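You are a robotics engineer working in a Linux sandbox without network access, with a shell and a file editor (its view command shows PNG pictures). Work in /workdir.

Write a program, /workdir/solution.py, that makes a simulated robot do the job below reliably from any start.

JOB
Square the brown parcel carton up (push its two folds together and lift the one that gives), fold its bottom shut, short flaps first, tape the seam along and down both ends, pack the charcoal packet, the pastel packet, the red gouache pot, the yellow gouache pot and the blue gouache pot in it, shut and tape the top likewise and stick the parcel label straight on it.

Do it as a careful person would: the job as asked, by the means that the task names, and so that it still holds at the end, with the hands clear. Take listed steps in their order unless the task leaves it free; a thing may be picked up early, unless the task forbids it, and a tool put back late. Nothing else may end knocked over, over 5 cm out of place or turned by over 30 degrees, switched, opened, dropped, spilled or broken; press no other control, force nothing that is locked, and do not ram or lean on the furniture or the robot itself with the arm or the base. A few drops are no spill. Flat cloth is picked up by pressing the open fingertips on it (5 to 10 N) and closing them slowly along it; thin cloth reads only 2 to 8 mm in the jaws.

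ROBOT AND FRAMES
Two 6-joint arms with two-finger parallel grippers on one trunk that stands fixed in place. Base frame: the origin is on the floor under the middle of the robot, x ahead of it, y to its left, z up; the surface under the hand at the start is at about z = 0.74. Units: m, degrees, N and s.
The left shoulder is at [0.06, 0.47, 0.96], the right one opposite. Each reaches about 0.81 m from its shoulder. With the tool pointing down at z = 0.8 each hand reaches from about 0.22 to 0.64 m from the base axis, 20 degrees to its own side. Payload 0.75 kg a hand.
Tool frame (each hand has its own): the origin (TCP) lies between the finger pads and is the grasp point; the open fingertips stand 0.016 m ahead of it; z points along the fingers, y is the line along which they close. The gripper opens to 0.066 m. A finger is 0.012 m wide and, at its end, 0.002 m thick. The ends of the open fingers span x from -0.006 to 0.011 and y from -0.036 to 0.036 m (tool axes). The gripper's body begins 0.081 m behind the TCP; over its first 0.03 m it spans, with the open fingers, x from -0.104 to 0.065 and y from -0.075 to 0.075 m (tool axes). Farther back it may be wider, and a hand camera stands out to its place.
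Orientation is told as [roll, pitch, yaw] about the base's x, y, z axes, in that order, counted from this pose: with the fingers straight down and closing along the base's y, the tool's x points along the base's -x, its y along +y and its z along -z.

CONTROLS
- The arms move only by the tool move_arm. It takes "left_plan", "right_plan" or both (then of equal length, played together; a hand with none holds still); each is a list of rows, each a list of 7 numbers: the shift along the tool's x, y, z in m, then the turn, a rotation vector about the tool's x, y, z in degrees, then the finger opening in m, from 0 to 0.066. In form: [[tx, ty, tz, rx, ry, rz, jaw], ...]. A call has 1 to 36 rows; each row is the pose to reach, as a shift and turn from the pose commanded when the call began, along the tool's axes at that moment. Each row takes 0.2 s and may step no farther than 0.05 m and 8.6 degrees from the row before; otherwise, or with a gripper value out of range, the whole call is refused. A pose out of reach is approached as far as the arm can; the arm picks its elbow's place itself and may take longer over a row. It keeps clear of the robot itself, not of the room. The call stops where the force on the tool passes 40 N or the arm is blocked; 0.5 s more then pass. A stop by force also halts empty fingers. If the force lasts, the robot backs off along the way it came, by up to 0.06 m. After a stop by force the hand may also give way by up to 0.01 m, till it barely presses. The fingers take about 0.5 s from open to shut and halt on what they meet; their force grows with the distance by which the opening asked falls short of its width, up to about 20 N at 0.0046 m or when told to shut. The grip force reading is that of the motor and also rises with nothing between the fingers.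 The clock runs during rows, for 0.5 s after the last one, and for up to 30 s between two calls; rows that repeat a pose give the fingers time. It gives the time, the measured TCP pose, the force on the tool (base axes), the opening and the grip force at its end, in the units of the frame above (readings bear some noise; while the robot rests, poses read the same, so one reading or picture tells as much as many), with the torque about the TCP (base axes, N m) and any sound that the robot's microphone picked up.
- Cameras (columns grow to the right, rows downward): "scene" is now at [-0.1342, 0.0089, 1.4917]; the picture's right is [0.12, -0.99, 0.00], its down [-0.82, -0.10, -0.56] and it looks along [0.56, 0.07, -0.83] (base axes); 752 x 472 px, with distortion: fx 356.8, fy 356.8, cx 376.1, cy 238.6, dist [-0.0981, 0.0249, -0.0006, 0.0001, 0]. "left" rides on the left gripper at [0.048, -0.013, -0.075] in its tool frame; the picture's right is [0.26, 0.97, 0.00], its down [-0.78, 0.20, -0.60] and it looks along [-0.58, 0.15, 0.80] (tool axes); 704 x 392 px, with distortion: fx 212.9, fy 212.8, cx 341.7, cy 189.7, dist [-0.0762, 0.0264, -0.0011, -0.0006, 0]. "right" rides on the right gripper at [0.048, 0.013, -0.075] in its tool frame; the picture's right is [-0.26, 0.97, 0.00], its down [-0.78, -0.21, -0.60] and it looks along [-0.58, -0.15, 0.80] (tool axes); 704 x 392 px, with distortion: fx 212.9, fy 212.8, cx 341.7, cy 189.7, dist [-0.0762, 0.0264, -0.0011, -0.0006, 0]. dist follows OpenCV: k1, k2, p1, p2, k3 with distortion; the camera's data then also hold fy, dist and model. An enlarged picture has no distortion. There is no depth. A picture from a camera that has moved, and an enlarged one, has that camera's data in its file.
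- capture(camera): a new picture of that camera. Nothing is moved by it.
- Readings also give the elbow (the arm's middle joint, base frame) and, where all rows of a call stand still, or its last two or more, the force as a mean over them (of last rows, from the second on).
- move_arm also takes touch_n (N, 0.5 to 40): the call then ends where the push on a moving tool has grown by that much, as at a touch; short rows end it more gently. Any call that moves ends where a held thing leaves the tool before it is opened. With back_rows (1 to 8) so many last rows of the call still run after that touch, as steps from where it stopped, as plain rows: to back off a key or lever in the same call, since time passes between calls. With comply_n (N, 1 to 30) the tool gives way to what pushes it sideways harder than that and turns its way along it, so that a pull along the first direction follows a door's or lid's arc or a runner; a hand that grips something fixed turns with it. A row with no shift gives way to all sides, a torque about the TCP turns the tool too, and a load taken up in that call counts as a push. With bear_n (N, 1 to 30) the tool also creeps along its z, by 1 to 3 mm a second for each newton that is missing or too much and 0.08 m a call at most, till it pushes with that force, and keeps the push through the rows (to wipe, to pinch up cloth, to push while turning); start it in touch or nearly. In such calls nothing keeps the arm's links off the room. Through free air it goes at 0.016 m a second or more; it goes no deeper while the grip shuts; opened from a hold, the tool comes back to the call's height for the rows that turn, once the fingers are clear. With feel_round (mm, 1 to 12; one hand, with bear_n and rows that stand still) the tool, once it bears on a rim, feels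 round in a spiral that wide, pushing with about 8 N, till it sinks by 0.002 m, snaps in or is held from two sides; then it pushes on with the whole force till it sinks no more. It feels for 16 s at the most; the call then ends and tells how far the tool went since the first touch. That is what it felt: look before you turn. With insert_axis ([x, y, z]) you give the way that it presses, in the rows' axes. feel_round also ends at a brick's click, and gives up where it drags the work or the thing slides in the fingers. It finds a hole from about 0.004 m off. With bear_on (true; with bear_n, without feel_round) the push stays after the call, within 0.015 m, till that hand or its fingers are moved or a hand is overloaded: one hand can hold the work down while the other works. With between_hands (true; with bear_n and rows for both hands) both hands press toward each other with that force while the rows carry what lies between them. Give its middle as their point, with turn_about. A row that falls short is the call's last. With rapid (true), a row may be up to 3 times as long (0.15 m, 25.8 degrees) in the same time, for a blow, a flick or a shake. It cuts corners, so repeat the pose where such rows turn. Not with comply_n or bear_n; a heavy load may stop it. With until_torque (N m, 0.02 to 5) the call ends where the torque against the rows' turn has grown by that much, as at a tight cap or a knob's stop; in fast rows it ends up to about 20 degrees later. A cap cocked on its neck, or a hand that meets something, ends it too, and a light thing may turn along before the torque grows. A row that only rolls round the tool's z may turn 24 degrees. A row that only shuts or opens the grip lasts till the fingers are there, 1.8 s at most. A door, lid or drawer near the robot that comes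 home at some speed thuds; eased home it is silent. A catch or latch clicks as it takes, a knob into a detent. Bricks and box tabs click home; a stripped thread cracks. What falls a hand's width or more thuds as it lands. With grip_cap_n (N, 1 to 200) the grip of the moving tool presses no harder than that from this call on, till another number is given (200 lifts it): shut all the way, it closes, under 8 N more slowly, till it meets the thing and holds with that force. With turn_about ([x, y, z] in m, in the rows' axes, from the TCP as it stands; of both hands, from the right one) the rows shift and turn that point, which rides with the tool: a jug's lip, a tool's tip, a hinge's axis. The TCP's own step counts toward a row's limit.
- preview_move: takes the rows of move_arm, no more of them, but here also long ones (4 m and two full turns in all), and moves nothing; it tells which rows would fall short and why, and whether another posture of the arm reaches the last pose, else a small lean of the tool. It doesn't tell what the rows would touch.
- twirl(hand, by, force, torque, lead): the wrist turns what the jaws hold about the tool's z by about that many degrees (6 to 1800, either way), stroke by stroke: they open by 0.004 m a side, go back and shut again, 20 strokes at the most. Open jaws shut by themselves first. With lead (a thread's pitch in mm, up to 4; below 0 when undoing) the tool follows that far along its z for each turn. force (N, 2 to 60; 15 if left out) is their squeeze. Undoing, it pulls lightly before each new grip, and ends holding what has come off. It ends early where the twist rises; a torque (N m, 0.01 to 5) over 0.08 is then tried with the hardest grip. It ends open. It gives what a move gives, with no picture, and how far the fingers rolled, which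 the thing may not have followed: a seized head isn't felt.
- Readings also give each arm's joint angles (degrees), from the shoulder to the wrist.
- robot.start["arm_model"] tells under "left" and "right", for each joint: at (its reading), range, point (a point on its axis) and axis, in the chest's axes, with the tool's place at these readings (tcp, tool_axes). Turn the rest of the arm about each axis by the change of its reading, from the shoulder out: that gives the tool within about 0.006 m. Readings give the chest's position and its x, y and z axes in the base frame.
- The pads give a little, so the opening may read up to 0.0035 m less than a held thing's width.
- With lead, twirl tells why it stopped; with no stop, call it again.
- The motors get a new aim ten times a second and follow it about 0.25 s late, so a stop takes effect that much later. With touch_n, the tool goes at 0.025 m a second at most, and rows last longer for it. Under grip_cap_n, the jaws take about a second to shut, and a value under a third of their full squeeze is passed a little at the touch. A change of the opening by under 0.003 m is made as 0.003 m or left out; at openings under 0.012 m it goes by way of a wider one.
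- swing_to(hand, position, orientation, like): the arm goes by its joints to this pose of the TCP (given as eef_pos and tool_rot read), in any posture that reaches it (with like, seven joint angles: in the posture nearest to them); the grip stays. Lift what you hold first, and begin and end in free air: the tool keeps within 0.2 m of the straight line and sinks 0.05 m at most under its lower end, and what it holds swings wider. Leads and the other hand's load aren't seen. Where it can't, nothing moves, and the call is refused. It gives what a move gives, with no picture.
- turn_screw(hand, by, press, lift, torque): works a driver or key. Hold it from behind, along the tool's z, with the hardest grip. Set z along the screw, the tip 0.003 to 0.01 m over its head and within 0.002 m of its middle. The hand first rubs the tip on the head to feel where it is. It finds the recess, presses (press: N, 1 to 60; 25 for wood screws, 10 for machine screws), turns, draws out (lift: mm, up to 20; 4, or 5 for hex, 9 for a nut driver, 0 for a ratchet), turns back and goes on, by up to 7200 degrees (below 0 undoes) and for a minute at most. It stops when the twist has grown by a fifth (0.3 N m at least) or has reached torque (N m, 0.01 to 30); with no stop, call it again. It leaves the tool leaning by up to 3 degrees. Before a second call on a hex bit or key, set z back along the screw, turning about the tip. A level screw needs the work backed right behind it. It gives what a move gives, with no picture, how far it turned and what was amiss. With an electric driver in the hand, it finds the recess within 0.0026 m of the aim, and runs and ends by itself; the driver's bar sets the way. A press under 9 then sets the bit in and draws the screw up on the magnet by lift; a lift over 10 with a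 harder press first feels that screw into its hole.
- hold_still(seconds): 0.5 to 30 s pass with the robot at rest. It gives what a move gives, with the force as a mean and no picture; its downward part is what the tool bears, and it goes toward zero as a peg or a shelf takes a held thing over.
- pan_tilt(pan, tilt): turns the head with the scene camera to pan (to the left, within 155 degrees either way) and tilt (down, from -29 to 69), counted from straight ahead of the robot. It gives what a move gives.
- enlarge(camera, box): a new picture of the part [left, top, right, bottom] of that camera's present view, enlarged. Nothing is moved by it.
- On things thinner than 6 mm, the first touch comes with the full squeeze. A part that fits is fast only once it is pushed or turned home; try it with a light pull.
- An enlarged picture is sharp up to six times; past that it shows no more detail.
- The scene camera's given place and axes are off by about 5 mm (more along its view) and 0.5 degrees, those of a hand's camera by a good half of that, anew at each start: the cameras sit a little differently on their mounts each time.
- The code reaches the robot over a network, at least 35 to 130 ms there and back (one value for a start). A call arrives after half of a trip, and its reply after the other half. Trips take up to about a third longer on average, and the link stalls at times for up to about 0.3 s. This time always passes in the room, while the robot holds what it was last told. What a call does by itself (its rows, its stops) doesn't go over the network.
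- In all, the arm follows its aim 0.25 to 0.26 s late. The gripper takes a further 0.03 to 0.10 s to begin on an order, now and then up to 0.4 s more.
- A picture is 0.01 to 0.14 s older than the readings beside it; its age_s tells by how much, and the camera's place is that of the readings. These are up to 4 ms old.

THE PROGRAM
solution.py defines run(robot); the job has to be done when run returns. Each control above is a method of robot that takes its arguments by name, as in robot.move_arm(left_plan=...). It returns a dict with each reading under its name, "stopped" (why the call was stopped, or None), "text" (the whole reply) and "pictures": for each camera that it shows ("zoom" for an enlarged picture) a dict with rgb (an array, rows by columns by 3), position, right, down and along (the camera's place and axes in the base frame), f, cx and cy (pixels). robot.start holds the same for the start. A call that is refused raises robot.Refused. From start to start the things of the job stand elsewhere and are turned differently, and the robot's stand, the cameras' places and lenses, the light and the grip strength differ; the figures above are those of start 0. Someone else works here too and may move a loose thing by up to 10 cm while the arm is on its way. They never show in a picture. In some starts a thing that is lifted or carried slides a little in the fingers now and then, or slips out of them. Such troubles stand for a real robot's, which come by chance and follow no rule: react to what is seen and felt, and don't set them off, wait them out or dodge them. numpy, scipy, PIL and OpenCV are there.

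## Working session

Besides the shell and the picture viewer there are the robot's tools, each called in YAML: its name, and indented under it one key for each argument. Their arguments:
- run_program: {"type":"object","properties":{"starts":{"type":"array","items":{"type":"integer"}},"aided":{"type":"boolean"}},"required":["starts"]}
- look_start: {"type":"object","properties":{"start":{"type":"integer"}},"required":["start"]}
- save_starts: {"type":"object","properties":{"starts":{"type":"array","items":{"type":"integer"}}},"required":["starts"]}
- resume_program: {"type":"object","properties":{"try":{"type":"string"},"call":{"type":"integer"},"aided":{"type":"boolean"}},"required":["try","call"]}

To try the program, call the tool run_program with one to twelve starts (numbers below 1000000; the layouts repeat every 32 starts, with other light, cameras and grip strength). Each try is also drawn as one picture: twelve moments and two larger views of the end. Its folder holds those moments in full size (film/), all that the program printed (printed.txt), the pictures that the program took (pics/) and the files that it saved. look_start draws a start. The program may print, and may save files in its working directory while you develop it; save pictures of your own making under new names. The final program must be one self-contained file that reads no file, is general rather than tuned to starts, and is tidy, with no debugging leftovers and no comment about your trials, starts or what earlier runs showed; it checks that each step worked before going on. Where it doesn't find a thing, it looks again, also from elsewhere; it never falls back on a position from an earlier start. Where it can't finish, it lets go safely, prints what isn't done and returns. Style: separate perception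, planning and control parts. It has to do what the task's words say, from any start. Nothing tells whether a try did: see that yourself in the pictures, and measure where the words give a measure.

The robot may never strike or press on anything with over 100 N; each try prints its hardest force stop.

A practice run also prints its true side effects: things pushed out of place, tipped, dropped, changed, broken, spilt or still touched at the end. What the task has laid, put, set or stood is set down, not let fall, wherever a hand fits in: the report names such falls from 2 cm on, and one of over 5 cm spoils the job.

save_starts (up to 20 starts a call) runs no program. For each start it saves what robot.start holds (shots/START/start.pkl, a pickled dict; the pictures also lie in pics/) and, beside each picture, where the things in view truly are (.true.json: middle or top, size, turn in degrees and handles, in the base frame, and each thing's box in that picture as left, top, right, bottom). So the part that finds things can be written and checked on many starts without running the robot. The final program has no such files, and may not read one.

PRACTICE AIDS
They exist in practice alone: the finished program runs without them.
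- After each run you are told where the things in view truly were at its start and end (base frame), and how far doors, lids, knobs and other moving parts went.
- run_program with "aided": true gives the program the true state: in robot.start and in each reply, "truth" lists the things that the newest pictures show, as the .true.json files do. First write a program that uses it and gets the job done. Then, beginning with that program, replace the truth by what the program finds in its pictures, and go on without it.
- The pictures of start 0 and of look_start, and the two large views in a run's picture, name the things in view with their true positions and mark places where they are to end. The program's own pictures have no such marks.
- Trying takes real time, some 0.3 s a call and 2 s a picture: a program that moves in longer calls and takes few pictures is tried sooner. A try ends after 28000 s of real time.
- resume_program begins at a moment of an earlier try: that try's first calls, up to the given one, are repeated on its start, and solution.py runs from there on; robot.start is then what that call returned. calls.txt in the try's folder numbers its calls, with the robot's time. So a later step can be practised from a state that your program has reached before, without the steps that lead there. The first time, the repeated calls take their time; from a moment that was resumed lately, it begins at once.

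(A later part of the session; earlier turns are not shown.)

```bash
cd /workdir; cat dev/src/a_base.py dev/src/b_control.py
```

```text
"""Squares a flat carton up, tapes its bottom, packs it, tapes its top and labels it.

Parts: measures, geometry, control (Arms), perception (Eyes), planning (hand poses) and the job.
Lengths are in metres and angles in degrees. Poses are 4 x 4 matrices in the base frame.
"""
import itertools
from dataclasses import dataclass, field, replace
from functools import partial

import cv2
import numpy as np
from scipy.ndimage import map_coordinates
from scipy.optimize import least_squares, minimize
from scipy.spatial.transform import Rotation

# ======================================================================================
# Measures
# ======================================================================================

TABLE_Z, BOARD_Z, TABLE_HALF_WIDTH = 0.74, 0.748, 0.6
LEFT, RIGHT = "left", "right"
HANDS = (LEFT, RIGHT)
JAW_OPEN = 0.066
FULL_GRIP, GENTLE_GRIP = 200, 8
FINGERTIP = np.array([0.003, 0.0, 0.015])  # midway between the ends of the fingers, in the tool frame

# Carton frame: origin amid the walls, x along the seam, z toward the flaps being worked on.
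LENGTH, WIDTH, WALL, FLAP, CARD = 0.24, 0.17, 0.10, 0.085, 0.004
END = LENGTH / 2 + CARD                 # outer face of an end wall
SIDE = WIDTH / 2 + CARD                 # outer face of a long wall
LID = 0.053                             # outer face of the shut long flaps
SHORT_HINGE, LONG_HINGE = 0.047, 0.051  # heights of the flaps' creases
FLAT_HALF = (LENGTH + WIDTH) / 2        # from the middle of the flat carton to a fold

# Gun frame, as it lies: x from the handle to the roller, z up.
GUN_Z = 0.029
GUN_ROLLER = np.array([0.1415, -0.0505, 0.0])
ROLLER = GUN_ROLLER + [0.0, 0.0, GUN_Z]
GUN_ROLL = np.array([0.036, 0.0085, 0.0])
GUN_HOLD = np.array([-0.050, -0.0155, -0.006])
GUN_MASS, GUN_WEIGHT_AT = 0.58, np.array([0.02, 0.0, GUN_Z])
GUN_HANG = 50  # the gun swings down by this angle in a light grip, till its handle rests on the hand
ROLLER_RADIUS, ROLL_RADIUS, HANDLE_WIDTH = 0.012, 0.054, 0.022

LABEL_LENGTH, LABEL_WIDTH, LABEL_Z = 0.114, 0.076, 0.075


class Trouble(Exception):
    """A step cannot be carried out."""


class Slipped(Trouble):
    """What a hand held has left its jaws."""


# ======================================================================================
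# Geometry
# ======================================================================================

X, Y, Z = np.eye(3)
DOWN = np.diag([-1.0, 1.0, -1.0])


def unit(vector):
    vector = np.asarray(vector, float)
    return vector / np.linalg.norm(vector)


def cos_sin(angle):
    return np.cos(np.radians(angle)), np.sin(np.radians(angle))


def turn(axis, angle):
    return Rotation.from_rotvec(unit(axis) * np.radians(angle)).as_matrix()


def rolled(rotation, angle):
    return rotation @ turn(Z, angle)


def turn_vector(rotation):
    return np.degrees(Rotation.from_matrix(rotation).as_rotvec())


def wrap(angle, period=360):
    return (angle + period / 2) % period - period / 2


def pose(position, rotation=np.eye(3)):
    matrix = np.eye(4)
    matrix[:3, :3], matrix[:3, 3] = rotation, position
    return matrix


def level(x, y, z, yaw):
    return pose([x, y, z], turn(Z, yaw))


def yaw_of(frame):
    return np.degrees(np.arctan2(frame[1, 0], frame[0, 0]))


def invert(frame):
    return pose(-frame[:3, :3].T @ frame[:3, 3], frame[:3, :3].T)


def place(frame, points):
    """Points given in a frame, in that frame's parent."""
    return np.asarray(points, float) @ frame[:3, :3].T + frame[:3, 3]


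def shifted(frame, offset):
    return pose(frame[:3, 3] + offset, frame[:3, :3])


def raised(frame, height):
    return shifted(frame, height * Z)


def backed(tool, distance):
    return shifted(tool, -distance * tool[:3, 2])


def blend(first, second, share):
    change = Rotation.from_matrix(first[:3, :3].T @ second[:3, :3]).as_rotvec()
    return pose(first[:3, 3] * (1 - share) + second[:3, 3] * share,
                first[:3, :3] @ Rotation.from_rotvec(share * change).as_matrix())


def apart(first, second):
    """Distance and angle between two poses."""
    change = invert(first) @ second
    return np.linalg.norm(change[:3, 3]), np.linalg.norm(turn_vector(change[:3, :3]))


def close(first, second, distance, angle):
    return bool(np.all(np.less(apart(first, second), (distance, angle))))


def block(xs, ys, zs):
    return np.array(list(itertools.product(xs, ys, zs)), float)


def drum(x, y, radius, zs):
    return np.array([[x + radius * cos, y + radius * sin, z]
                     for cos, sin in map(cos_sin, range(0, 360, 15)) for z in zs])


def tool_axes(pointing, closing):
    z = unit(pointing)
    y = unit(closing - z * (closing @ z))
    return np.column_stack([np.cross(y, z), y, z])


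# ======================================================================================
# Control: arm model
# ======================================================================================

SHOULDER = {LEFT: np.array([0.06, 0.47, 0.96]), RIGHT: np.array([0.06, -0.47, 0.96])}
MIRROR = {LEFT: -1, RIGHT: 1}
UPPER_ARM, FOREARM, HAND = np.array([0.06, 0.0, 0.3]), 0.3, 0.2
EASY_STRETCH = 0.574
JOINT_LOW = np.array([-174, -103, 3, -174, -104, -174])
JOINT_HIGH = np.array([174, 69, 177, 174, 125, 174])
FLANGE = np.column_stack([-Z, Y, X])
PARK_JOINTS = np.array([0.0, -22.0, 112.0, 0.0, 90.0, 0.0])


def chain(hand, joints):
    """The tool pose, and a point on and the direction of each joint's axis."""
    side, shoulder = MIRROR[hand], SHOULDER[hand]
    waist = turn(Z, side * joints[0])
    upper = waist @ turn(Y, joints[1])
    elbow = shoulder + upper @ UPPER_ARM
    fore = upper @ turn(Y, joints[2] - 90)
    wrist = elbow + FOREARM * fore[:, 0]
    twisted = fore @ turn(X, side * joints[3])
    bent = twisted @ turn(Y, joints[4])
    flange = bent @ turn(X, side * joints[5])
    points = np.array([shoulder, shoulder, elbow, elbow, wrist, wrist])
    axes = np.array([side * Z, waist[:, 1], waist[:, 1], side * fore[:, 0], twisted[:, 1], side * bent[:, 0]])
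    return pose(wrist + HAND * flange[:, 0], flange @ FLANGE), points, axes


def tool_at(hand, joints):
    return chain(hand, joints)[0]


def corrected(hand, tool, joints, offset):
    """The true pose of a tool whose joint readings are off by the given angles."""
    return tool_at(hand, joints + offset) @ invert(tool_at(hand, joints)) @ tool


def stretch(hand, tool):
    """The distance from the shoulder to the wrist."""
    return np.linalg.norm(backed(tool, HAND)[:3, 3] - SHOULDER[hand])


def postures(hand, tool):
    """The elbow-up joint angles within range that reach a tool pose."""
    side = MIRROR[hand]
    wrist = tool[:3, 3] - HAND * tool[:3, 2] - SHOULDER[hand]
    out, span, upper = np.hypot(*wrist[:2]), np.linalg.norm(wrist), np.linalg.norm(UPPER_ARM)
    cosine = (upper ** 2 + span ** 2 - FOREARM ** 2) / (2 * upper * span)
    if abs(cosine) > 1:
        return []
    waist = np.degrees(np.arctan2(wrist[1], wrist[0]))
    rise = np.arctan2(wrist[2], out) + np.arccos(cosine)
    shoulder = np.degrees(np.arctan2(UPPER_ARM[2], UPPER_ARM[0]) - rise)
    droop = -np.degrees(np.arctan2(wrist[2] - upper * np.sin(rise), out - upper * np.cos(rise)))
    local = (turn(Z, waist) @ turn(Y, droop)).T @ tool[:3, :3] @ FLANGE.T
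    roll = np.degrees(np.arctan2(local[1, 0], -local[2, 0]))
    bend = np.degrees(np.arccos(np.clip(local[0, 0], -1, 1)))
    rest = (turn(X, roll) @ turn(Y, bend)).T @ local
    twist = np.degrees(np.arctan2(rest[2, 1], rest[1, 1]))
    arm = [side * waist, shoulder, droop - shoulder + 90]
    found = [np.array(arm + [side * wrap(roll + flip), sign * bend, side * wrap(twist + flip)])
             for flip, sign in ((0, 1), (180, -1))]
    return [joints for joints in found if (joints >= JOINT_LOW).all() and (joints <= JOINT_HIGH).all()]


def nearest_posture(hand, tool, like):
    return min(postures(hand, tool), key=lambda joints: np.abs(joints - like).sum(), default=None)


def subdivide(paths, step, angle):
    """Waypoint lists of equal length, cut into equally many small steps."""
    fine = {hand: [] for hand in paths}
    for index in range(1, len(next(iter(paths.values())))):
        gaps = np.array([apart(path[index - 1], path[index]) for path in paths.values()])
        count = max(1, int(np.ceil((gaps / [step, angle]).max() - 1e-6)))
        for hand, path in paths.items():
            fine[hand] += [blend(path[index - 1], path[index], (i + 1) / count) for i in range(count)]
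    return fine


def worst_jump(hand, joints, path):
    """The largest joint step while following a path from a posture."""
    worst = 0.0
    for tool in subdivide({hand: [path[0]] + list(path)}, 0.02, 5)[hand]:
        following = nearest_posture(hand, tool, joints)
        if following is None:
            return np.inf
        worst, joints = max(worst, np.abs(following - joints).max()), following
    return worst


def posture_for(hand, path, like):
    """Joint angles at the start of a path from which all of it can be followed, or None."""
    rated = [(max(worst_jump(hand, joints, path), 15) + 0.01 * np.abs(joints - like).sum(), joints)
             for joints in postures(hand, path[0])]
    return min((item for item in rated if item[0] < 50), key=lambda item: item[0], default=(0, None))[1]


def joint_steps(first, stations, angle=7):
    """Postures a few degrees apart on straight lines through the stations."""
    steps = []
    for begin, goal in zip([first] + list(stations), stations):
        count = max(1, int(np.ceil(np.abs(goal - begin).max() / angle)))
        steps += list(np.linspace(begin, goal, count + 1)[1:])
    return steps


def parked(joints):
    """The parked arm with about the same wrist angles."""
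    return np.r_[PARK_JOINTS[:3], joints[3], np.copysign(np.clip(abs(joints[4]), 20, 90), joints[4]), joints[5]]


def stays_high(hand, first, second):
    """Whether the fingertips stay about as high on the way as at its lower end, or above all things."""
    tips = np.array([tool_at(hand, joints)[:3, 3] for joints in np.linspace(first, second, 13)])
    floor = np.where(np.abs(tips[:, 1]) > 0.3, 0.93, 1.05)
    return bool((tips[:, 2] > np.minimum(floor, min(tips[0, 2], tips[-1, 2]) - 0.01)).all())


def way_between(hand, first, second):
    """Stations from one posture to another. The wrist bends through straight only in the parked arm."""
    if first[4] * second[4] > 0:
        direct = stays_high(hand, first, second) and np.abs(second - first)[3:].max() < 100
        return [second] if direct else [parked(first), parked(second), second]
    before = np.r_[PARK_JOINTS[:3], (first[3] + second[3]) / 2, np.copysign(20, first[4]), (first[5] + second[5]) / 2]
    return [parked(first), before, before * [1, 1, 1, 1, -1, 1], parked(second), second]


def sag_and_friction(hand, joints, load):
    """By how much each soft joint sinks under gravity, and trails behind when it turns."""
    tool, points, axes = chain(hand, joints)
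    shoulder, elbow, wrist = points[::2]

    def lever(point):
        return -np.cross(axes, point - points)[:, 2]

    torque = (0.8 * lever((shoulder + elbow) / 2) * [1, 1, 0, 0, 0, 0]
              + 0.7 * lever((elbow + wrist) / 2) * [1, 1, 1, 0, 0, 0]
              + lever(0.55 * wrist + 0.45 * tool[:3, 3]) + load[0] * lever(place(tool, load[1])))
    sag = torque * [0, -1.56, -0.57, -4.76, -2.75, 0] + [0, -0.13, -0.15, 0, 0, 0]
    return sag, np.abs(torque) * [0, 0.46, 0.61, 0, 0, 0] + [0.17, 0.64, 0.18, 0.17, 0.25, 0.17]


# ======================================================================================
# Control: moving the arms
# ======================================================================================

NO_LOAD = (0.0, np.zeros(3))
MAX_ROWS, ROW_STEP, ROW_ANGLE = 36, 0.048, 8.3


@dataclass
class Aim:
    """Where a hand is meant to be, and the command that brings its soft joints there."""
    wanted: np.ndarray
    joints: np.ndarray
    command: np.ndarray
    drag: np.ndarray = field(default_factory=lambda: np.zeros(6))


class Arms:
    """Moves the hands along wanted poses, making up for the joints' sag and friction."""

    def __init__(self, robot):
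        self.robot = robot
        self.reading = robot.start
        self.sounds = []
        self.busy = set()
        self.load = {hand: NO_LOAD for hand in HANDS}
        self.offset = {hand: np.zeros(6) for hand in HANDS}
        self.trim = {hand: np.zeros(6) for hand in HANDS}
        self.jaw = {hand: min(self.width(hand), JAW_OPEN) for hand in HANDS}
        self.aim = {hand: self._aim_here(hand) for hand in HANDS}

    def call(self, name, **arguments):
        try:
            reply = getattr(self.robot, name)(**arguments)
        except self.robot.Refused as refusal:
            raise Trouble(f"{name} was refused: {refusal}") from refusal
        if "left_eef_pos" in reply:
            self.reading = reply
        self.sounds += [sound.strip() for sound in str(reply.get("heard") or "").split(",") if sound]
        return reply

    def told(self, hand):
        """The tool pose and the joint angles as the motors read them."""
        rotation = Rotation.from_euler("xyz", self.reading[hand + "_tool_rot"], degrees=True)
        return (pose(self.reading[hand + "_eef_pos"], rotation.as_matrix() @ DOWN),
                np.delete(self.reading[hand + "_joint angles"], 2))

    def measured(self, hand):
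        return corrected(hand, *self.told(hand), self.offset[hand])

    def joints(self, hand):
        return self.told(hand)[1] + self.offset[hand]

    def width(self, hand):
        return self.reading[hand + "_grip_width"]

    def force(self, hand):
        """The force on the tool; the joints' friction shows in it too."""
        return np.array(self.reading[hand + "_wrist_force"])

    def wanted(self, hand):
        return self.aim[hand].wanted

    def lag(self, hand):
        """How far the hand is held off its wanted place; it grows with the force of a contact."""
        return self.measured(hand)[:3, 3] - self.wanted(hand)[:3, 3]

    def set_offset(self, hand, offset):
        """Takes on new errors of the joint readings; the hand stays where it is."""
        aim = self.aim[hand]
        aim.joints = aim.joints + offset - self.offset[hand]
        aim.wanted, self.offset[hand] = tool_at(hand, aim.joints), offset

    def free_hands(self):
        """The hands that hold nothing and are up in the air."""
        return [hand for hand in HANDS if hand not in self.busy and self.wanted(hand)[2, 3] > TABLE_Z + 0.07]

    def _aim_here(self, hand):
        here = self.measured(hand)
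        joints = nearest_posture(hand, here, self.joints(hand))
        return Aim(here, self.joints(hand) if joints is None else joints, self.told(hand)[0])

    def _aim_next(self, hand, last, joints, wanted):
        drag = np.clip(last.drag + (joints - last.joints) / 0.12, -1, 1)
        sag, friction = sag_and_friction(hand, joints, self.load[hand])
        command = tool_at(hand, joints - self.offset[hand] + sag + friction * drag + self.trim[hand])
        return Aim(wanted, joints, command, drag)

    def _aims_along(self, hand, path):
        aims = [self.aim[hand]]
        for wanted in path:
            joints = nearest_posture(hand, wanted, aims[-1].joints)
            if joints is None or np.abs(joints - aims[-1].joints).max() > 100:
                raise Trouble(f"the {hand} hand cannot reach {wanted[:3, 3].round(2)}")
            aims.append(self._aim_next(hand, aims[-1], joints, wanted))
        return aims

    def _send(self, aims, options):
        """Plays lists of aims, the first of each being the present one. False after a stop."""
        commands = subdivide({hand: [aim.command for aim in aims[hand]] for hand in aims}, ROW_STEP, ROW_ANGLE)
        origins = {hand: aims[hand][0].command for hand in aims}
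        count = len(next(iter(commands.values())))
        for part in np.array_split(np.arange(count), -(-count // MAX_ROWS)):
            plans = {}
            for hand in aims:
                changes = [invert(origins[hand]) @ commands[hand][index] for index in part]
                plans[hand + "_plan"] = [[*change[:3, 3].tolist(), *turn_vector(change[:3, :3]).tolist(),
                                          float(self.jaw[hand])] for change in changes]
                origins[hand] = commands[hand][part[-1]]
            stopped = self.call("move_arm", **plans, **options)["stopped"]
            if stopped:
                self.aim.update({hand: self._aim_here(hand) for hand in aims})
                if "left the tool" in stopped:
                    raise Slipped("something has slipped out of the jaws")
                return False
        self.aim.update({hand: aims[hand][-1] for hand in aims})
        return True

    def move(self, paths, step=0.025, angle=5.5, jaws=None, hold=0, **options):
        """Moves hands together through their waypoints. False if a force stopped them."""
        paths = {hand: [path] if isinstance(path, np.ndarray) else list(path) for hand, path in paths.items()}
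        count = max(map(len, paths.values()), default=1)
        for hand, opening in (jaws or {}).items():
            self.jaw[hand] = opening
            paths.setdefault(hand, [self.wanted(hand)] * count)
        fine = subdivide({hand: [self.wanted(hand)] + path for hand, path in paths.items()}, step, angle)
        return self._send({hand: self._aims_along(hand, path + path[-1:] * hold) for hand, path in fine.items()},
                          options)

    def follow(self, paths, tries=3, despite_slip=False, **options):
        """As move, but after a stop it goes on from the nearest part of the paths."""
        paths = {hand: [path] if isinstance(path, np.ndarray) else list(path) for hand, path in paths.items()}
        paths = subdivide({hand: [self.wanted(hand)] + path for hand, path in paths.items()},
                          options.get("step", 0.025), options.get("angle", 5.5))
        for _ in range(tries):
            try:
                if self.move(paths, **options):
                    return
            except Slipped:
                if not despite_slip:
                    raise
            gaps = sum(np.array([apart(self.measured(hand), tool) for tool in path]) @ [1, 0.003]
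                       for hand, path in paths.items())
            paths = {hand: path[int(np.argmin(gaps)):] for hand, path in paths.items()}
        raise Trouble("something is in the way of the hands")

    def grip(self, jaws, force=None):
        options = {} if force is None else {"grip_cap_n": force}
        self.move({}, jaws=jaws, hold=3 if force is None else 7, **options)

    def wait(self, seconds):
        self.call("hold_still", seconds=seconds)

    def synchronise(self, hand):
        """Gives an absolute command near where the hand is, for the relative moves to count from."""
        joints = self.aim[hand].joints
        aim = self._aim_next(hand, self.aim[hand], joints, tool_at(hand, joints))
        angles = Rotation.from_matrix(aim.command[:3, :3] @ DOWN).as_euler("xyz", degrees=True)
        self.call("swing_to", hand=hand, position=aim.command[:3, 3].tolist(), orientation=angles.tolist(),
                  like=np.insert(joints, 2, 0).tolist())
        self.aim[hand] = aim

    def glide(self, hand, stations):
        """Goes by the joints through the given postures, in free air."""
        self.trim[hand] = np.zeros(6)
        for _ in range(3):
            aims = [self.aim[hand]]
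            for joints in joint_steps(aims[0].joints, stations):
                aims.append(self._aim_next(hand, aims[-1], joints, tool_at(hand, joints)))
            if self._send({hand: aims}, {}):
                return
            steps = np.array([aim.joints for aim in aims])
            stations = steps[np.abs(steps - self.aim[hand].joints).sum(axis=1).argmin():]
        raise Trouble(f"the {hand} arm is blocked")

    def park(self, hand):
        """Takes a hand that is clear of things out of the camera's view."""
        joints = self.aim[hand].joints
        if not self.parked(hand):
            self.glide(hand, [parked(joints)])

    def parked(self, *hands):
        return any(np.abs(self.aim[hand].joints[:3] - PARK_JOINTS[:3]).max() < 5 for hand in hands)

    def travel(self, hand, path):
        """Goes to the start of a path in a posture that suits all of it."""
        now = self.aim[hand].joints
        joints = posture_for(hand, path, now)
        if joints is None:
            raise Trouble(f"the {hand} hand has no posture for {path[0][:3, 3].round(2)}")
        self.glide(hand, way_between(hand, now, joints))

    def take_up_lag(self, *hands):
        """From the next move on, makes up for what the hands now lag by in free air."""
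        for hand in hands:
            joints = nearest_posture(hand, self.measured(hand), self.aim[hand].joints)
            if joints is not None:
                self.trim[hand] = np.clip(self.trim[hand] + self.aim[hand].joints - joints, -3, 3)

    def feel_down(self, hand, depth=0.012):
        """Lowers a hand by small steps until it rests on something. False if it meets nothing."""
        for _ in range(int(depth / 0.002) + 1):
            before = self.measured(hand)[2, 3]
            if not self.move({hand: raised(self.wanted(hand), -0.002)}, hold=1):
                return False
            if before - self.measured(hand)[2, 3] < 0.0005 and self.lag(hand)[2] > 0.002:
                return True
        return False
```

```bash
cd /workdir; cat dev/src/d_plan.py
```

```text
# ======================================================================================
# Planning: hand poses
# ======================================================================================

SIGN = {LEFT: -1, RIGHT: 1}  # the end of the carton's x axis at which each hand works


def pitched(direction, pitch):
    cos, sin = cos_sin(pitch)
    return cos * unit(direction) - sin * Z


def level_jaws(direction, pitch):
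    """Tool axes along a level direction, pitched down, closing sideways and with the camera underneath."""
    return tool_axes(pitched(direction, pitch), np.cross(Z, direction))


def with_point_at(point, rotation, local):
    """The tool pose that brings a point of the tool frame to a place."""
    return pose(point - rotation @ local, rotation)


def tip_corners(jaw):
    return FINGERTIP + block((-0.0055, 0.0055), (-jaw / 2 - 0.002, jaw / 2 + 0.002), (0.001,))


def touching(point, normal, rotation, jaw):
    """The fingertips over a point of a surface, with their nearest corner on it."""
    corners = tip_corners(jaw) @ rotation.T
    middle = corners.mean(axis=0)
    return pose(point - middle - normal * ((corners - middle) @ normal).min(), rotation)


def both(poses_of, *arguments):
    """Paths for both hands, from a function of the hand and one waypoint's arguments."""
    return {hand: [poses_of(hand, *values) for values in zip(*arguments)] for hand in HANDS}


def away(hand, tool):
    """A short way back along the fingers and up, as far as the arm easily reaches."""
    path = [backed(tool, 0.04), raised(backed(tool, 0.04), np.clip(1.0 - tool[2, 3], 0.0, 0.08))]
    return [tool] + [waypoint for waypoint in path if stretch(hand, waypoint) < 0.595]


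# Making room --------------------------------------------------------------------------

GUN_ASIDE = np.array([0.345, -0.295])
SQUARING_PLACE = np.array([0.485, 0.02, -90.0])


def outline(xs, ys, count=12):
    return block(np.linspace(*xs, count), np.linspace(*ys, count), (0.0,))


GUN_BULK = (drum(*GUN_ROLL[:2], ROLL_RADIUS, (0.0, 0.056)), block((-0.155, -0.03), (-0.03, 0.0), (0.0, 0.05)),
            block((-0.04, 0.0), (-0.03, 0.035), (0.0, 0.01)),
            np.vstack([drum(*GUN_ROLLER[:2], 0.016, (0.0, 0.058)), block((0.06,), (-0.03, 0.04), (0.0, 0.058))]))


def gun_hold(gun):
    """Straight down on the handle, with the hand's camera toward the roller."""
    return gun @ pose(GUN_HOLD + GUN_Z * Z, rolled(DOWN, 180))


def gun_aside(room, gun):
    """Where the gun lies least in the way: near the robot, and as far to the right as there is room."""
    def cost(frame):
        gap = room.around(place(frame, np.vstack(GUN_BULK)))
        return np.linalg.norm(frame[:2, 3] - GUN_ASIDE) + 0.0005 * abs(yaw_of(frame)) - 5 * min(gap, 0.012)

    return min((level(GUN_ASIDE[0], y, TABLE_Z, yaw) for y in np.arange(-0.295, -0.2, 0.005) for yaw in (-6, 0, 6)), key=cost)


def squaring_place(room):
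    """Where the flat carton, with the fingers beside both its folds, has room."""
    half = FLAT_HALF + CARD
    needed = np.vstack([outline((-half, half), (-0.137, 0.137), 30), outline((-half - 0.03, -half), (-0.045, 0.045)),
                        outline((half, half + 0.045), (-0.025, 0.025))])

    def cost(change):
        x, y, yaw = SQUARING_PLACE + change
        gap = room.around(place(level(x, y, TABLE_Z, yaw), needed))
        return np.linalg.norm(change * [1, 1, 0.004]) - 5 * min(gap, 0.012)

    changes = block(np.arange(-0.04, 0.021, 0.01), np.arange(-0.05, 0.051, 0.005), (-9, -6, -3, 0, 3, 6, 9))
    x, y, yaw = SQUARING_PLACE + min(changes, key=cost)
    return level(x, y, TABLE_Z, yaw)


def on_flat_carton(hand, flat, height):
    """The open fingertips over the flat carton's walls."""
    rotation = level_jaws(-SIGN[hand] * flat[:3, 0], 65)
    return touching(place(flat, [SIGN[hand] * 0.125, 0.0, 0.008 + height]), Z, rotation, JAW_OPEN)


# Squaring -----------------------------------------------------------------------------

FRONT_CORNER = FINGERTIP + [-0.0055, 0.0, 0.001]
KNIFE_EDGE = FINGERTIP + [0.0, -JAW_OPEN / 2, 0.001]
OVERBEND = 135
FOLD_HEIGHTS = (0.0, 0.002, -0.0015, 0.0035)  # the right fold gives only to a push at the level of its crease


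def at_fold(hand, flat, angle, squeeze, height=0.0):
    """The left fingertips at the left fold, or the right hand's lower fingertip at the right one.

    Up to square the right fold rises round the crease next to it. Beyond, it stays and the left fold rises.
    """
    crease = np.array([LENGTH - FLAT_HALF, 0.0, CARD])
    (cos, sin), (cos_over, sin_over) = cos_sin(min(angle, 90)), cos_sin(max(angle - 90, 0))
    right = crease + WIDTH * np.array([cos, 0.0, sin]) - 0.001 * Z
    left = crease + LENGTH * np.array([-cos_over, 0.0, sin_over])
    left += [np.interp(angle, [30, 90], [0, -CARD]), 0.0, np.interp(angle, [30, 90], [0.001, 0.012])]
    inward = -SIGN[hand] * unit(right - left)
    if hand == LEFT:
        rotation = level_jaws(flat[:3, 0], np.interp(angle, [35, 88, 120], [74, 43, 25]))
        return with_point_at(place(flat, left + squeeze * inward + height * Z), rotation, FRONT_CORNER)
    rotation = tool_axes(pitched(-flat[:3, 0], np.interp(angle, [10, 60, 90, 140], [75, 45, 45, 25])), Z)
    return with_point_at(place(flat, right + squeeze * inward + height * Z), rotation, KNIFE_EDGE)


def off_fold(hand, tool, flat):
    along = flat[:3, 0]
    offsets = (0.03 * (Z - along), 0.15 * Z - 0.05 * along) if hand == LEFT else (0.04 * along, 0.06 * (Z + along))
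    return [shifted(tool, offset) for offset in offsets]


# Moving the carton --------------------------------------------------------------------

FOLDING_PLACE = np.array([0.35, 0.0, -90.0])
BOTTOM_TAPING_PLACE, TOP_TAPING_PLACE = np.array([0.355, -0.07, -38.0]), np.array([0.374, -0.075, -37.0])
TIPPING_PLACE, PACKING_PLACE = np.array([0.40, 0.03, -90.0]), np.array([0.365, 0.05, -90.0])
BOTTOM_UP_Z, UPRIGHT_Z = TABLE_Z + LONG_HINGE + FLAP, TABLE_Z + LID


def standing(spot, height):
    return level(spot[0], spot[1], height, spot[2])


def round_short_flap(hand, carton, angle=90.0, bend=0.0, back=0.0):
    """The jaws round the free edge of a short flap, which is bent outward; the walls are at the given angle."""
    wall = np.array([*cos_sin(angle), 0.0])
    outward = SIGN[hand] * np.cross(wall, Z)
    flap = turn(wall, SIGN[hand] * bend) @ Z
    point = SIGN[hand] * LENGTH / 2 * X + CARD / 2 * outward + 0.04 * wall + SHORT_HINGE * Z + 0.062 * flap
    cos, sin = cos_sin(20)
    return backed(carton @ pose(point, tool_axes(-cos * flap - sin * wall, np.cross(flap, wall))), back)


def standing_up(carton, goal):
    """Frames that take the lying carton to where it stands."""
    lifted = pose([0.45, 0.02, 0.93], goal[:3, :3] @ turn(X, 90))
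    return [raised(carton, 0.01), raised(carton, 0.05), lifted, raised(blend(lifted, goal, 0.5), 0.025),
            raised(goal, 0.03), goal]


@dataclass(frozen=True)
class Hold:
    """Fingertips side by side on the end walls. They grip with their ends or their sides, but not aslant."""
    across: float
    height: float
    pitch: float
    jaw: float
    squeeze: float

    def at(self, hand, carton, gap):
        outward = SIGN[hand] * X
        point = (END + gap) * outward + [0.0, self.across, self.height]
        return carton @ touching(point, outward, level_jaws(-outward, self.pitch), self.jaw)

    def way_to(self, hand, carton):
        """From the side of the hand's shoulder, with the hand's body above the long flaps."""
        if not self.pitch:
            return [raised(self.at(hand, carton, 0.03), 0.1), self.at(hand, carton, 0.02)]
        above = replace(self, height=0.05, pitch=85).at(hand, carton, 0.02)
        nearer = carton[:3, 1] * np.sign((SHOULDER[hand] - carton[:3, 3]) @ carton[:3, 1])
        return [shifted(above, 0.06 * nearer + 0.04 * Z), above, self.at(hand, carton, 0.014)]


TIPPING_HOLD = Hold(-0.05, 0.0, 0, 0.05, 0.011)


def sliding_hold(carton):
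    return Hold(0.0, 0.015 if carton[2, 3] < BOTTOM_UP_Z - 0.01 else -0.025, 72, JAW_OPEN, 0.009)


def sliding(carton, goal):
    return [blend(carton, goal, share) for share in np.linspace(0, 1, 7)]


def tipping(carton):
    """Frames in which the carton is rolled onto its far wall, close above the table."""
    frames = []
    for angle in range(0, 91, 10):
        cos, sin = cos_sin(angle)
        middle = [np.interp(angle, [0, 90], [TIPPING_PLACE[0], 0.48]), TIPPING_PLACE[1], TABLE_Z + 0.02]
        frames.append(pose(middle + ((LONG_HINGE + FLAP) * cos + SIDE * sin) * Z, turn(Z, -90) @ turn(X, -angle)))
    return [raised(carton, 0.02)] + frames + [raised(frames[-1], -0.02)]


# Folding ------------------------------------------------------------------------------

PUSHING_JAW, HOLDING_JAW = 0.04, 0.052
SHORT_OVERBEND = 170
HOLDING_AXES = level_jaws(X - 0.35 * Y, 53)


def on_flap(hinge, inward, angle, rotation, jaw, depth=0.0, radius=0.05):
    """Fingertips on the outer face of a flap that is folded in by an angle, in the carton's frame."""
    cos, sin = cos_sin(angle)
    normal = sin * Z - cos * inward
    return touching(hinge + radius * (sin * inward + cos * Z) + (CARD / 2 - depth) * normal, normal, rotation, jaw)


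def on_short_flap(hand, carton, angle):
    """The hands' cameras face each other, for that is their slimmer side."""
    inward = -SIGN[hand] * X
    rotation = rolled(level_jaws(inward, np.interp(angle, [60, 150], [65, 88])), 180)
    return carton @ on_flap(SHORT_HINGE * Z - (END - CARD / 2) * inward, inward, angle, rotation, PUSHING_JAW)


def on_long_flap(hand, carton, angle, depth=0.0):
    """The left hand has the far flap and reaches it along the seam, so that it can go on to hold both."""
    inward = SIGN[hand] * Y
    hinge = LONG_HINGE * Z - (SIDE - CARD / 2) * inward
    if hand == RIGHT:
        return carton @ on_flap(hinge + np.interp(angle, [50, 90], [-0.012, 0.025]) * X, inward, angle,
                                level_jaws(Y - 0.4 * X, 53), PUSHING_JAW, depth, 0.058)
    rotation = level_jaws(X - np.interp(angle, [-40, 10], [1.1, 0.35]) * Y, np.interp(angle, [-40, 10], [42, 53]))
    return carton @ on_flap(hinge + np.interp(angle, [-40, 10, 50, 90], [0.015, 0, 0, -0.025]) * X, inward, angle,
                            rotation, HOLDING_JAW, depth, np.interp(angle, [30, 90], [0.062, 0.044]))


def spreading(hand, carton, angle):
    """The shut fingertips on the inner face of a long flap that is bent outward by an angle."""
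    outward = -SIGN[hand] * Y
    hinge = LONG_HINGE * Z + (SIDE - CARD / 2) * outward + SIGN[hand] * np.interp(angle, [-22, 0], [0.02, 0]) * X
    return carton @ on_flap(hinge, outward, angle, rolled(level_jaws(-SIGN[hand] * X, 66), 180), 0.0, radius=0.06)


def astride_seam(carton, depth):
    """The left fingertips on both long flaps, toward their near end."""
    return carton @ touching(np.array([-0.055, 0.0, LID - depth]), Z, HOLDING_AXES, HOLDING_JAW)


def beside_seam(carton, depth):
    """The left fingertips on the far flap, out of the tape gun's way."""
    return carton @ touching(np.array([-0.02, 0.06, LID - depth]), Z, level_jaws(X - 1.5 * Y, 47), HOLDING_JAW)


# Packing ------------------------------------------------------------------------------

# Where the goods stand, clear of the sweep of the short flaps, and the pitch at which the hand fits in there.
SLOTS = dict(zip(GOODS, ((-0.0485, 0.0, 82), (0.0485, 0.0, 82), (0.0, 0.05, 66), (0.0, 0.0, 80), (0.0, -0.05, 103))))
SPREAD = 36
CLEAR_OF_FLAPS = UPRIGHT_Z + SHORT_HINGE + FLAP + 0.018


def goods_grip(good, low=False):
    """The hand's pose in the frame of one of the goods. A low grip also takes a pot that lies on its side."""
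    height = good.size[2] + 0.001 if len(good.yaws) > 1 else 0.031 if low else 0.042
    return pose(height * Z, level_jaws(X, SLOTS[good][2]))


def within(carton, frame):
    return bool(np.all(np.abs(place(invert(carton), frame[:3, 3])[:2]) < (END, SIDE)))


def goods_hold(good, frame, carton, others):
    """The frame of a thing, turned for a hold that clears the carton's flaps and the other things."""
    def cost(turned):
        tool = turned @ goods_grip(good)
        body = place(invert(carton), place(tool, np.vstack(HAND_SOLIDS)))
        fingers = place(tool, block((0,), (-0.045, 0.045), (0,)))
        gap = min([np.linalg.norm(fingers[:, :2] - other[:2, 3], axis=1).min() for other in others], default=1)
        return abs(yaw_of(turned)) + 4000 * max(body[:, 0].max() + END + 0.015, 0) + 4000 * max(0.045 - gap, 0)

    return min((frame @ level(0, 0, 0, yaw) for yaw in range(0, 360, 10 if len(good.yaws) == 1 else 180)), key=cost)


def into_slot(good, carton):
    """Frames of a thing from over the carton's near flap down to its place; it leans toward the middle."""
    along, across, _ = SLOTS[good]
    floor = -LID + CARD * (2 if along else 1)
    slot = carton @ pose([along, across, floor], turn(Y, -150 * along) @ turn(Z, 90))
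    high = carton @ level(-0.06, 0.0, CLEAR_OF_FLAPS - carton[2, 3], 90)
    inside = carton @ pose([along / 3, across / 2, 0.055], invert(carton)[:3, :3] @ slot[:3, :3])
    return [high, inside, shifted(slot, 0.032 * Z - 0.1 * along * carton[:3, 0]), slot]


# Taping -------------------------------------------------------------------------------

# Each waypoint: the roller's place along the seam, its height over the lid, and the rise of the handle.
OVER_FAR_END = (0.115, 0.04, 100)


@dataclass(frozen=True)
class Stroke:
    """The roller comes by some waypoints, is pressed on at the first of the next, rolls along those and leaves.

    Pressing changes a waypoint as given per metre; on the walls that makes up for the gun twisting in the jaws.
    """
    coming: tuple
    rolling: tuple
    leaving: tuple
    pressing: tuple
    most_lag: float
    shows_at: tuple = ()


ON_WALL = END - 0.001 + ROLLER_RADIUS
UP_FAR_WALL = Stroke(((0.165, 0.035, 105), (0.168, -0.04, 117)),
                     ((ON_WALL, -0.04, 117), (ON_WALL, -0.02, 117), (ON_WALL, 0.0, 115), (ON_WALL, 0.03, 110)),
                     (OVER_FAR_END,), (-1, 0.35, 220), 0.018)
ALONG_FAR_HALF = Stroke(((0.105, 0.04, 100),),
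                        ((0.105, ROLLER_RADIUS, 100), (0.07, ROLLER_RADIUS, 100), (0.012, ROLLER_RADIUS, 97)),
                        ((0.012, 0.03, 97),), (0, -1, 0), 0.012, tuple((x, 0, LID) for x in (0.105, 0.075, 0.045, 0.015)))
ALONG_NEAR_HALF = Stroke(((0.015, 0.03, 95),),
                         tuple((x, ROLLER_RADIUS, 93 + 60 * x) for x in (0.015, -0.025, -0.07, -0.12)),
                         ((-0.135, 0.03, 80),), (0, -1, 0), 0.012, tuple((-x, 0, LID) for x in (0.105, 0.075, 0.045, 0.015)))
DOWN_NEAR_WALL = Stroke(((-0.165, 0.025, 55), (-0.163, -0.006, 37)),
                        ((-ON_WALL, -0.014, 34), (-ON_WALL, -0.029, 34), (-ON_WALL, -0.042, 34), (-ON_WALL, -0.042, 48)),
                        ((-0.16, -0.03, 52), (-0.165, 0.035, 60)),
                        (1, 0.5, -230), 0.018, ((-END, 0, LID - 0.018), (-END, 0, LID - 0.04)))
STROKES = (UP_FAR_WALL, ALONG_FAR_HALF, ALONG_NEAR_HALF, DOWN_NEAR_WALL)


def gun_on(carton, along, height, rise):
    """The gun over the seam; it leans a little toward the shoulder where the arm would be too stretched."""
    cos, sin = cos_sin(rise)
    handle = sin * Z - cos * X
    upright = np.column_stack([-handle, np.cross(Y, handle), -Y])

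    def leaning(angle):
        return carton @ with_point_at(np.array([along, 0.0, LID + height]), turn(X, angle) @ upright, ROLLER)

    leans = [12, 6, 0]
    return leaning(np.interp(EASY_STRETCH, [stretch(RIGHT, leaning(lean) @ gun_grip()) for lean in leans], leans))


def laying_down(gun, grip):
    """Hand poses from where the hanging gun's roller meets the table, to where the gun lies as given."""
    start = gun @ pose(np.zeros(3), turn(Y, 36)) @ grip
    lowest = place(start @ invert(grip), np.vstack(GUN_BULK))[:, 2].min()
    start = pose(np.r_[gun_hold(gun)[:2, 3], start[2, 3] + TABLE_Z - lowest], start[:3, :3])
    return [start, pose(place(gun, grip[:3, 3]), gun_hold(gun)[:3, :3])]


def beyond_carton(carton):
    """A gun pose on the way between its resting place and the far end of the seam."""
    return shifted(gun_on(carton, 0.15, 0.02, 105), -0.1 * carton[:3, 1])


def off_carton(carton, gun):
    """Gun poses that take the roller from wherever it is on the carton to over the far end of the seam."""
    along, across, _ = place(invert(carton) @ gun, ROLLER)
    if abs(across) > 0.05:
        return []
    if abs(along) < END:
        return [gun_on(carton, along, 0.05, 95), gun_on(carton, *OVER_FAR_END)]
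    waypoints = [(0.168, 0.035, 105)] if along > 0 else [*DOWN_NEAR_WALL.leaving, (0.0, 0.05, 90)]
    return [gun_on(carton, *waypoint) for waypoint in waypoints + [OVER_FAR_END]]


def lifting(gun):
    return shifted(gun_hold(gun), [0.0, -0.015, 0.19])


def way_to_seam(gun, carton):
    """Gun poses from where it hangs over its resting place to beside the far end of the seam."""
    high = shifted(lifting(gun) @ invert(gun_grip()), [0.0, -0.03, 0.08])
    return [high] + swung(high, beyond_carton(carton))


def swung(first, second, count=8):
    """Gun poses from one to the other, with the roller on a straight line."""
    middle = pose(ROLLER)
    return [blend(first @ middle, second @ middle, share) @ invert(middle) for share in np.linspace(0, 1, count + 1)[1:]]
```

```bash
cd /workdir; sed -n 1,300p dev/src/e_job.py
```

```text
# ======================================================================================
# The job
# ======================================================================================

WORK_AREA = {FLAT_CARTON: ([0.37, 0.03], 0.17), GUN: ([0.38, -0.27], 0.16), LABEL: ([0.42, -0.42], 0.15),
             **{good: ([0.41, 0.41], 0.2) for good in GOODS}}
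TRIES = 4


class Job:
    """Each step begins with a look, so that it can be tried again after any trouble."""

    def __init__(self, robot):
        self.arms = Arms(robot)
        self.eyes = Eyes(self.arms)
        self.gun = self.gun_home = self.grip = self.carton = None
        self.failures = 0

    def steps(self):
        return [("calibrating", self.calibrate),
                ("drawing the tape gun aside", self.draw_gun_aside),
                ("squaring the carton", self.square),
                ("standing it bottom up", partial(self.stand_up, standing(FOLDING_PLACE, BOTTOM_UP_Z))),
                ("shutting and taping the bottom", partial(self.seal, FOLDING_PLACE, BOTTOM_TAPING_PLACE)),
                ("tipping the carton over", self.tip_over),
                ("standing it upright", partial(self.stand_up, standing(PACKING_PLACE, UPRIGHT_Z))),
                ("spreading its flaps", self.spread_long_flaps),
                *[(f"packing the {good.name}", partial(self.pack, good)) for good in GOODS],
                ("shutting and taping the top", partial(self.seal, PACKING_PLACE, TOP_TAPING_PLACE))]

    def attempt(self, step):
        for self.failures in range(TRIES):
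            try:
                return step()
            except Trouble as trouble:
                print('  !! TROUBLE', DEV.n, trouble)
                last = trouble
                self.withdraw()
        raise last

    def withdraw(self):
        """Puts the gun down, lets go of the carton and takes the hands out of the way."""
        arms = self.arms
        if self.grip is not None:
            self.put_gun_down()
        arms.busy.clear()
        working = [hand for hand in HANDS if not arms.parked(hand)]
        if working:
            arms.grip({hand: min(arms.width(hand) + 0.015, JAW_OPEN) for hand in working})
        for hand in working:
            arms.move({hand: away(hand, arms.wanted(hand))})
        self.park()

    def reach(self, paths):
        """Brings hands to the start of their paths."""
        for hand, path in paths.items():
            self.arms.travel(hand, path)

    def park(self, hands=HANDS):
        for hand in hands:
            self.arms.park(hand)

    def hover(self, thing, frame, paths_for):
        """Brings the hands near a thing, and again if it has been moved meanwhile. Gives its frame."""
        for _ in range(TRIES):
            self.reach(paths_for(frame))
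            before, frame = frame, self.eyes.find(thing, frame[:2, 3])
            if close(before, frame, 0.015, 10) and not self.arms.parked(*paths_for(frame)):
                return frame
            print('  !! MOVED', thing.name, fr(before), fr(frame), tru(thing.name))
        raise Trouble(f"the {thing.name} does not stay put")

    def look_at_carton(self, *other_states):
        self.park()
        self.carton = self.eyes.find_carton(self.carton, *other_states)
        return self.carton.frame

    def go_to_carton(self, jaws, paths):
        """Brings the hands to the start of their paths, and makes sure that the carton is still there."""
        self.arms.grip(jaws)
        self.reach(paths)
        seen = self.eyes.carton(self.carton)
        if seen is not None and not close(seen.frame, self.carton.frame, 0.02, 10):
            raise Trouble("the carton has been moved")

    # Getting ready --------------------------------------------------------------------

    def calibrate(self):
        arms, eyes = self.arms, self.eyes
        arms.grip({hand: JAW_OPEN for hand in HANDS})
        for hand in HANDS:
            arms.synchronise(hand)
            arms.glide(hand, [PARK_JOINTS])
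        eyes.turn_head(0)
        eyes.learn_table_hue()
        for hand in HANDS:
            seen = 0
            for joints in SURVEY_POSTURES:
                arms.glide(hand, [joints, joints])
                seen += eyes.sight_fingertips(hand)
            arms.glide(hand, [PARK_JOINTS])
            if seen < len(SURVEY_POSTURES):
                raise Trouble(f"the {hand} fingertips are not to be seen")
        if eyes.update_calibration() > 0.002:
            raise Trouble("the camera and the arms do not agree")

    def feel_table(self, hand, tool):
        """Touches the table from just above it, and corrects the calibration by what is felt."""
        arms = self.arms
        corners = tip_corners(JAW_OPEN)
        arms.follow({hand: raised(tool, TABLE_Z + 0.002 - place(tool, corners)[:, 2].min())}, step=0.01)
        if arms.feel_down(hand) and place(arms.measured(hand), corners)[:, 2].min() < TABLE_Z + 0.0055:
            self.eyes.calibration.touches += [(hand, arms.told(hand), corners, TABLE_Z)] * 3
            self.eyes.update_calibration()
        arms.move({hand: raised(tool, 0.015)}, step=0.01)

    def draw_gun_aside(self):
        self.gun = self.eyes.find(GUN, *WORK_AREA[GUN])
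        self.draw_gun(gun_aside(self.eyes.room([place(self.gun, corners) for corners in GUN_BULK]), self.gun))

    def draw_gun(self, goal):
        """Slides the lying gun over the table."""
        self.grasp_gun(FULL_GRIP, [gun_hold(goal)])
        self.arms.follow({RIGHT: gun_hold(goal)}, step=0.012)
        self.let_go_of_gun()
        self.park()
        self.gun = self.eyes.find(GUN, goal[:2, 3])
        if not close(self.gun, goal, 0.02, 12):
            raise Trouble("the gun has not come along")

    def grasp_gun(self, force, later):
        """Takes the lying gun by its handle, in a posture that also suits later poses."""
        arms = self.arms
        arms.grip({RIGHT: JAW_OPEN})
        self.gun = self.hover(GUN, self.gun, lambda gun: {RIGHT: [raised(gun_hold(gun), 0.1), gun_hold(gun), *later]})
        self.gun_home = self.gun if self.gun_home is None else self.gun_home
        arms.follow({RIGHT: [raised(gun_hold(self.gun), 0.05), gun_hold(self.gun)]}, step=0.015)
        arms.grip({RIGHT: 0.0}, force)
        if abs(arms.width(RIGHT) - HANDLE_WIDTH) > 0.005:
            raise Trouble("the gun's handle is not in the jaws")

    def let_go_of_gun(self):
        self.grip, self.arms.load[RIGHT] = None, NO_LOAD
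        self.arms.busy.discard(RIGHT)
        self.arms.grip({RIGHT: JAW_OPEN})
        self.arms.follow({RIGHT: raised(self.arms.wanted(RIGHT), 0.12)})

    # Squaring -------------------------------------------------------------------------

    def square(self):
        if self.carton is None or self.carton.angle < 15:
            self.carton = Tube.of(self.lay_carton_ready(), 2)
        self.open_carton(self.carton.flat, self.carton.angle, FOLD_HEIGHTS[self.failures])
        self.look_at_carton(*[Tube.of(self.carton.flat, angle) for angle in (2, 30)])
        if self.carton.angle < 55:
            raise Trouble("the carton does not stay open")

    def lay_carton_ready(self):
        """Slides the flat carton to where the fingers can get at both folds. Gives its frame."""
        arms, eyes = self.arms, self.eyes
        arms.grip({hand: JAW_OPEN for hand in HANDS})
        flat = eyes.find(FLAT_CARTON, *WORK_AREA[FLAT_CARTON])
        goal = squaring_place(eyes.room(FLAT_CARTON.at(flat)))
        for attempt in range(TRIES):
            if close(flat, goal, 0.008 + 0.004 * attempt, 3 + attempt):
                return flat
            flat = self.hover(FLAT_CARTON, flat, lambda frame: both(on_flat_carton, [frame, frame, goal], [0.08, 0, 0]))
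            arms.follow(both(on_flat_carton, [flat] * 2, [0.02, -0.004]), step=0.012)
            arms.follow(both(on_flat_carton, [goal], [-0.004]), step=0.012, angle=2)
            arms.follow(both(on_flat_carton, [goal], [0.08]))
            flat = eyes.find(FLAT_CARTON, goal[:2, 3], 0.15)
            print('flat', fr(flat), 'goal', fr(goal))
        raise Trouble("the flat carton cannot be slid into the clear")

    def open_carton(self, flat, start, height):
        """Pushes the folds together and lifts the right one, to well beyond square for the creases to set."""
        arms = self.arms

        def folds(angles, squeezes):
            return both(lambda hand, angle, squeeze: at_fold(hand, flat, angle, squeeze, height * (hand == RIGHT)),
                        angles, squeezes)

        beside = {hand: path[0] for hand, path in folds([start], [-0.012]).items()}
        later = folds(np.linspace(start, OVERBEND, 6), [0.0] * 6)
        self.go_to_carton({hand: JAW_OPEN for hand in HANDS}, {hand: [raised(beside[hand], 0.08)] + later[hand] for hand in HANDS})
        arms.follow({hand: raised(beside[hand], 0.02) for hand in HANDS})
        for hand in HANDS if start < 15 else [LEFT]:
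            self.feel_table(hand, beside[hand])
        for _ in range(3):
            arms.follow(folds([start] * 2, [-0.008, -0.003]), step=0.005, hold=1)
            if max(abs(arms.lag(hand)[2]) for hand in HANDS) < 0.001:
                break
            arms.take_up_lag(*HANDS)
            arms.follow({hand: raised(beside[hand], 0.012) for hand in HANDS})
        arms.follow(folds([start], [0.012]), step=0.005, hold=1)
        show(arms, 'pre'); angles('wall')
        angle = start
        for rising in np.array_split(np.arange(start + 2, 91, 2), 5):
            arms.follow(folds(rising, np.interp(rising, [35, 90], [0.012, 0.007])), step=0.012)
            show(arms, 'th%d' % rising[-1]); angles('wall')
            angle = rising[-1]
            if (arms.lag(RIGHT) - arms.lag(LEFT)) @ flat[:3, 0] > 0.05:
                break
        else:
            beyond = np.arange(95, OVERBEND + 1, 5)
            arms.follow(folds(beyond, [0.005] * len(beyond)), step=0.015)
            show(arms, 'over'); angles('wall')
            arms.wait(30)
            back = np.arange(OVERBEND - 5, 84, -5)
            arms.follow(folds(back, np.interp(back, [90, 110], [0.002, 0.007])), step=0.015)
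            start = angle = 85
        if angle > start:
            back = np.linspace(angle, start, 8)
            arms.follow(folds(back, [0.004] * 8), step=0.015)
        arms.follow({hand: off_fold(hand, arms.wanted(hand), flat) for hand in HANDS}, step=0.012)
        self.carton = Tube.of(flat, 75)
        angles('wall')

    # Moving the carton ----------------------------------------------------------------

    def stand_up(self, goal):
        """Takes the lying carton by its near short flaps, squares it and stands it up."""
        if isinstance(self.carton, Tube):
            self.look_at_carton()
            lying = self.carton
            try:
                self.carry_by_flaps(standing_up(replace(lying, angle=90).frame, goal), lying.angle)
            finally:
                self.withdraw()
                self.look_at_carton(Carton(goal), lying)
        if isinstance(self.carton, Tube):
            raise Trouble("the carton is still lying")

    def carry_by_flaps(self, frames, angle=90.0):
        """Pinches both short flaps, takes the carton through the frames and leaves it there."""
        arms, carton, count = self.arms, self.carton.frame, len(frames)
        approach = both(round_short_flap, [raised(carton, 0.06), carton, carton], [angle] * 3, [0] * 3, [0.065, 0.05, 0])
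        carrying = both(round_short_flap, frames, [90] * count, [0, 0] + [10] * (count - 2))
        self.go_to_carton({hand: 0.055 for hand in HANDS}, {hand: approach[hand] + carrying[hand] for hand in HANDS})
        arms.follow(approach, step=0.02)
        arms.grip({hand: 0.0 for hand in HANDS}, GENTLE_GRIP)
        show(arms, 'pinch'); angles('wall')
        if not all(0.001 < arms.width(hand) < 0.007 for hand in HANDS):
            raise Trouble("a flap is not in the jaws")
        arms.follow(carrying, step=0.016, angle=3.5, despite_slip=True)
        show(arms, 'down'); angles('wall')
        arms.grip({hand: PUSHING_JAW for hand in HANDS})
        arms.follow(both(round_short_flap, frames[-1:], [90], [10], [0.055]))
        self.park()

    def carry_by_walls(self, hold, frames):
        """Squeezes the carton between the hands, takes it through the frames and leaves it there."""
        arms, frame = self.arms, self.carton.frame

        def holding(frames, gap):
            return both(hold.at, frames, [gap] * len(frames))

        approach = {hand: hold.way_to(hand, frame) for hand in HANDS}
        self.go_to_carton({hand: hold.jaw for hand in HANDS},
                          {hand: approach[hand] + holding(frames, 0.0)[hand] for hand in HANDS})
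        arms.follow(approach)
        gap = -hold.squeeze
        arms.follow(holding([frame], gap), step=0.008, hold=1)
        for first in range(0, len(frames), 4):
            give = (arms.lag(RIGHT) - arms.lag(LEFT)) @ frame[:3, 0] / 2
            print(DEV.n, 'carry %d gap %d give %d' % (first, gap * 1e3, give * 1e3), holdrep(arms))
            if first and give < 0.3 * hold.squeeze:
                break
            gap = np.clip(gap + give - hold.squeeze, -hold.squeeze - 0.012, -hold.squeeze + 0.004)
            arms.follow(holding(frames[first:first + 4], gap), step=0.015, angle=3.5)
            frame = frames[first:first + 4][-1]
        arms.follow(holding([frame], 0.015), step=0.012)
        arms.follow({hand: hold.way_to(hand, frame)[::-1] for hand in HANDS})
        self.park()

    def bring_carton(self, spot, distance, angle):
        """Sees to it that the standing carton is near enough to a place."""
        goal = standing(spot, self.carton.frame[2, 3])
        for attempt in range(TRIES):
            if close(self.look_at_carton(), goal, distance + 0.004 * attempt, angle + attempt):
                return
            frames = sliding(self.carton.frame, goal)
            if max(self.carton.short) < 45:
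                self.carry_by_flaps([raised(frame, 0.003) for frame in frames] + [goal])
            else:
                self.carry_by_walls(sliding_hold(goal), frames)
            self.carton = replace(self.carton, frame=goal)
        raise Trouble("the carton cannot be brought into place")

    def tip_over(self):
        if isinstance(self.carton, Carton):
            self.bring_carton(TIPPING_PLACE, 0.02, 8)
            frames = tipping(self.carton.frame)
            self.carry_by_walls(TIPPING_HOLD, frames)
            self.look_at_carton(Tube(*frames[-1][:2, 3], yaw_of(frames[-1]), 90, shut=True))
        if isinstance(self.carton, Carton):
            raise Trouble("the carton is still standing")
```

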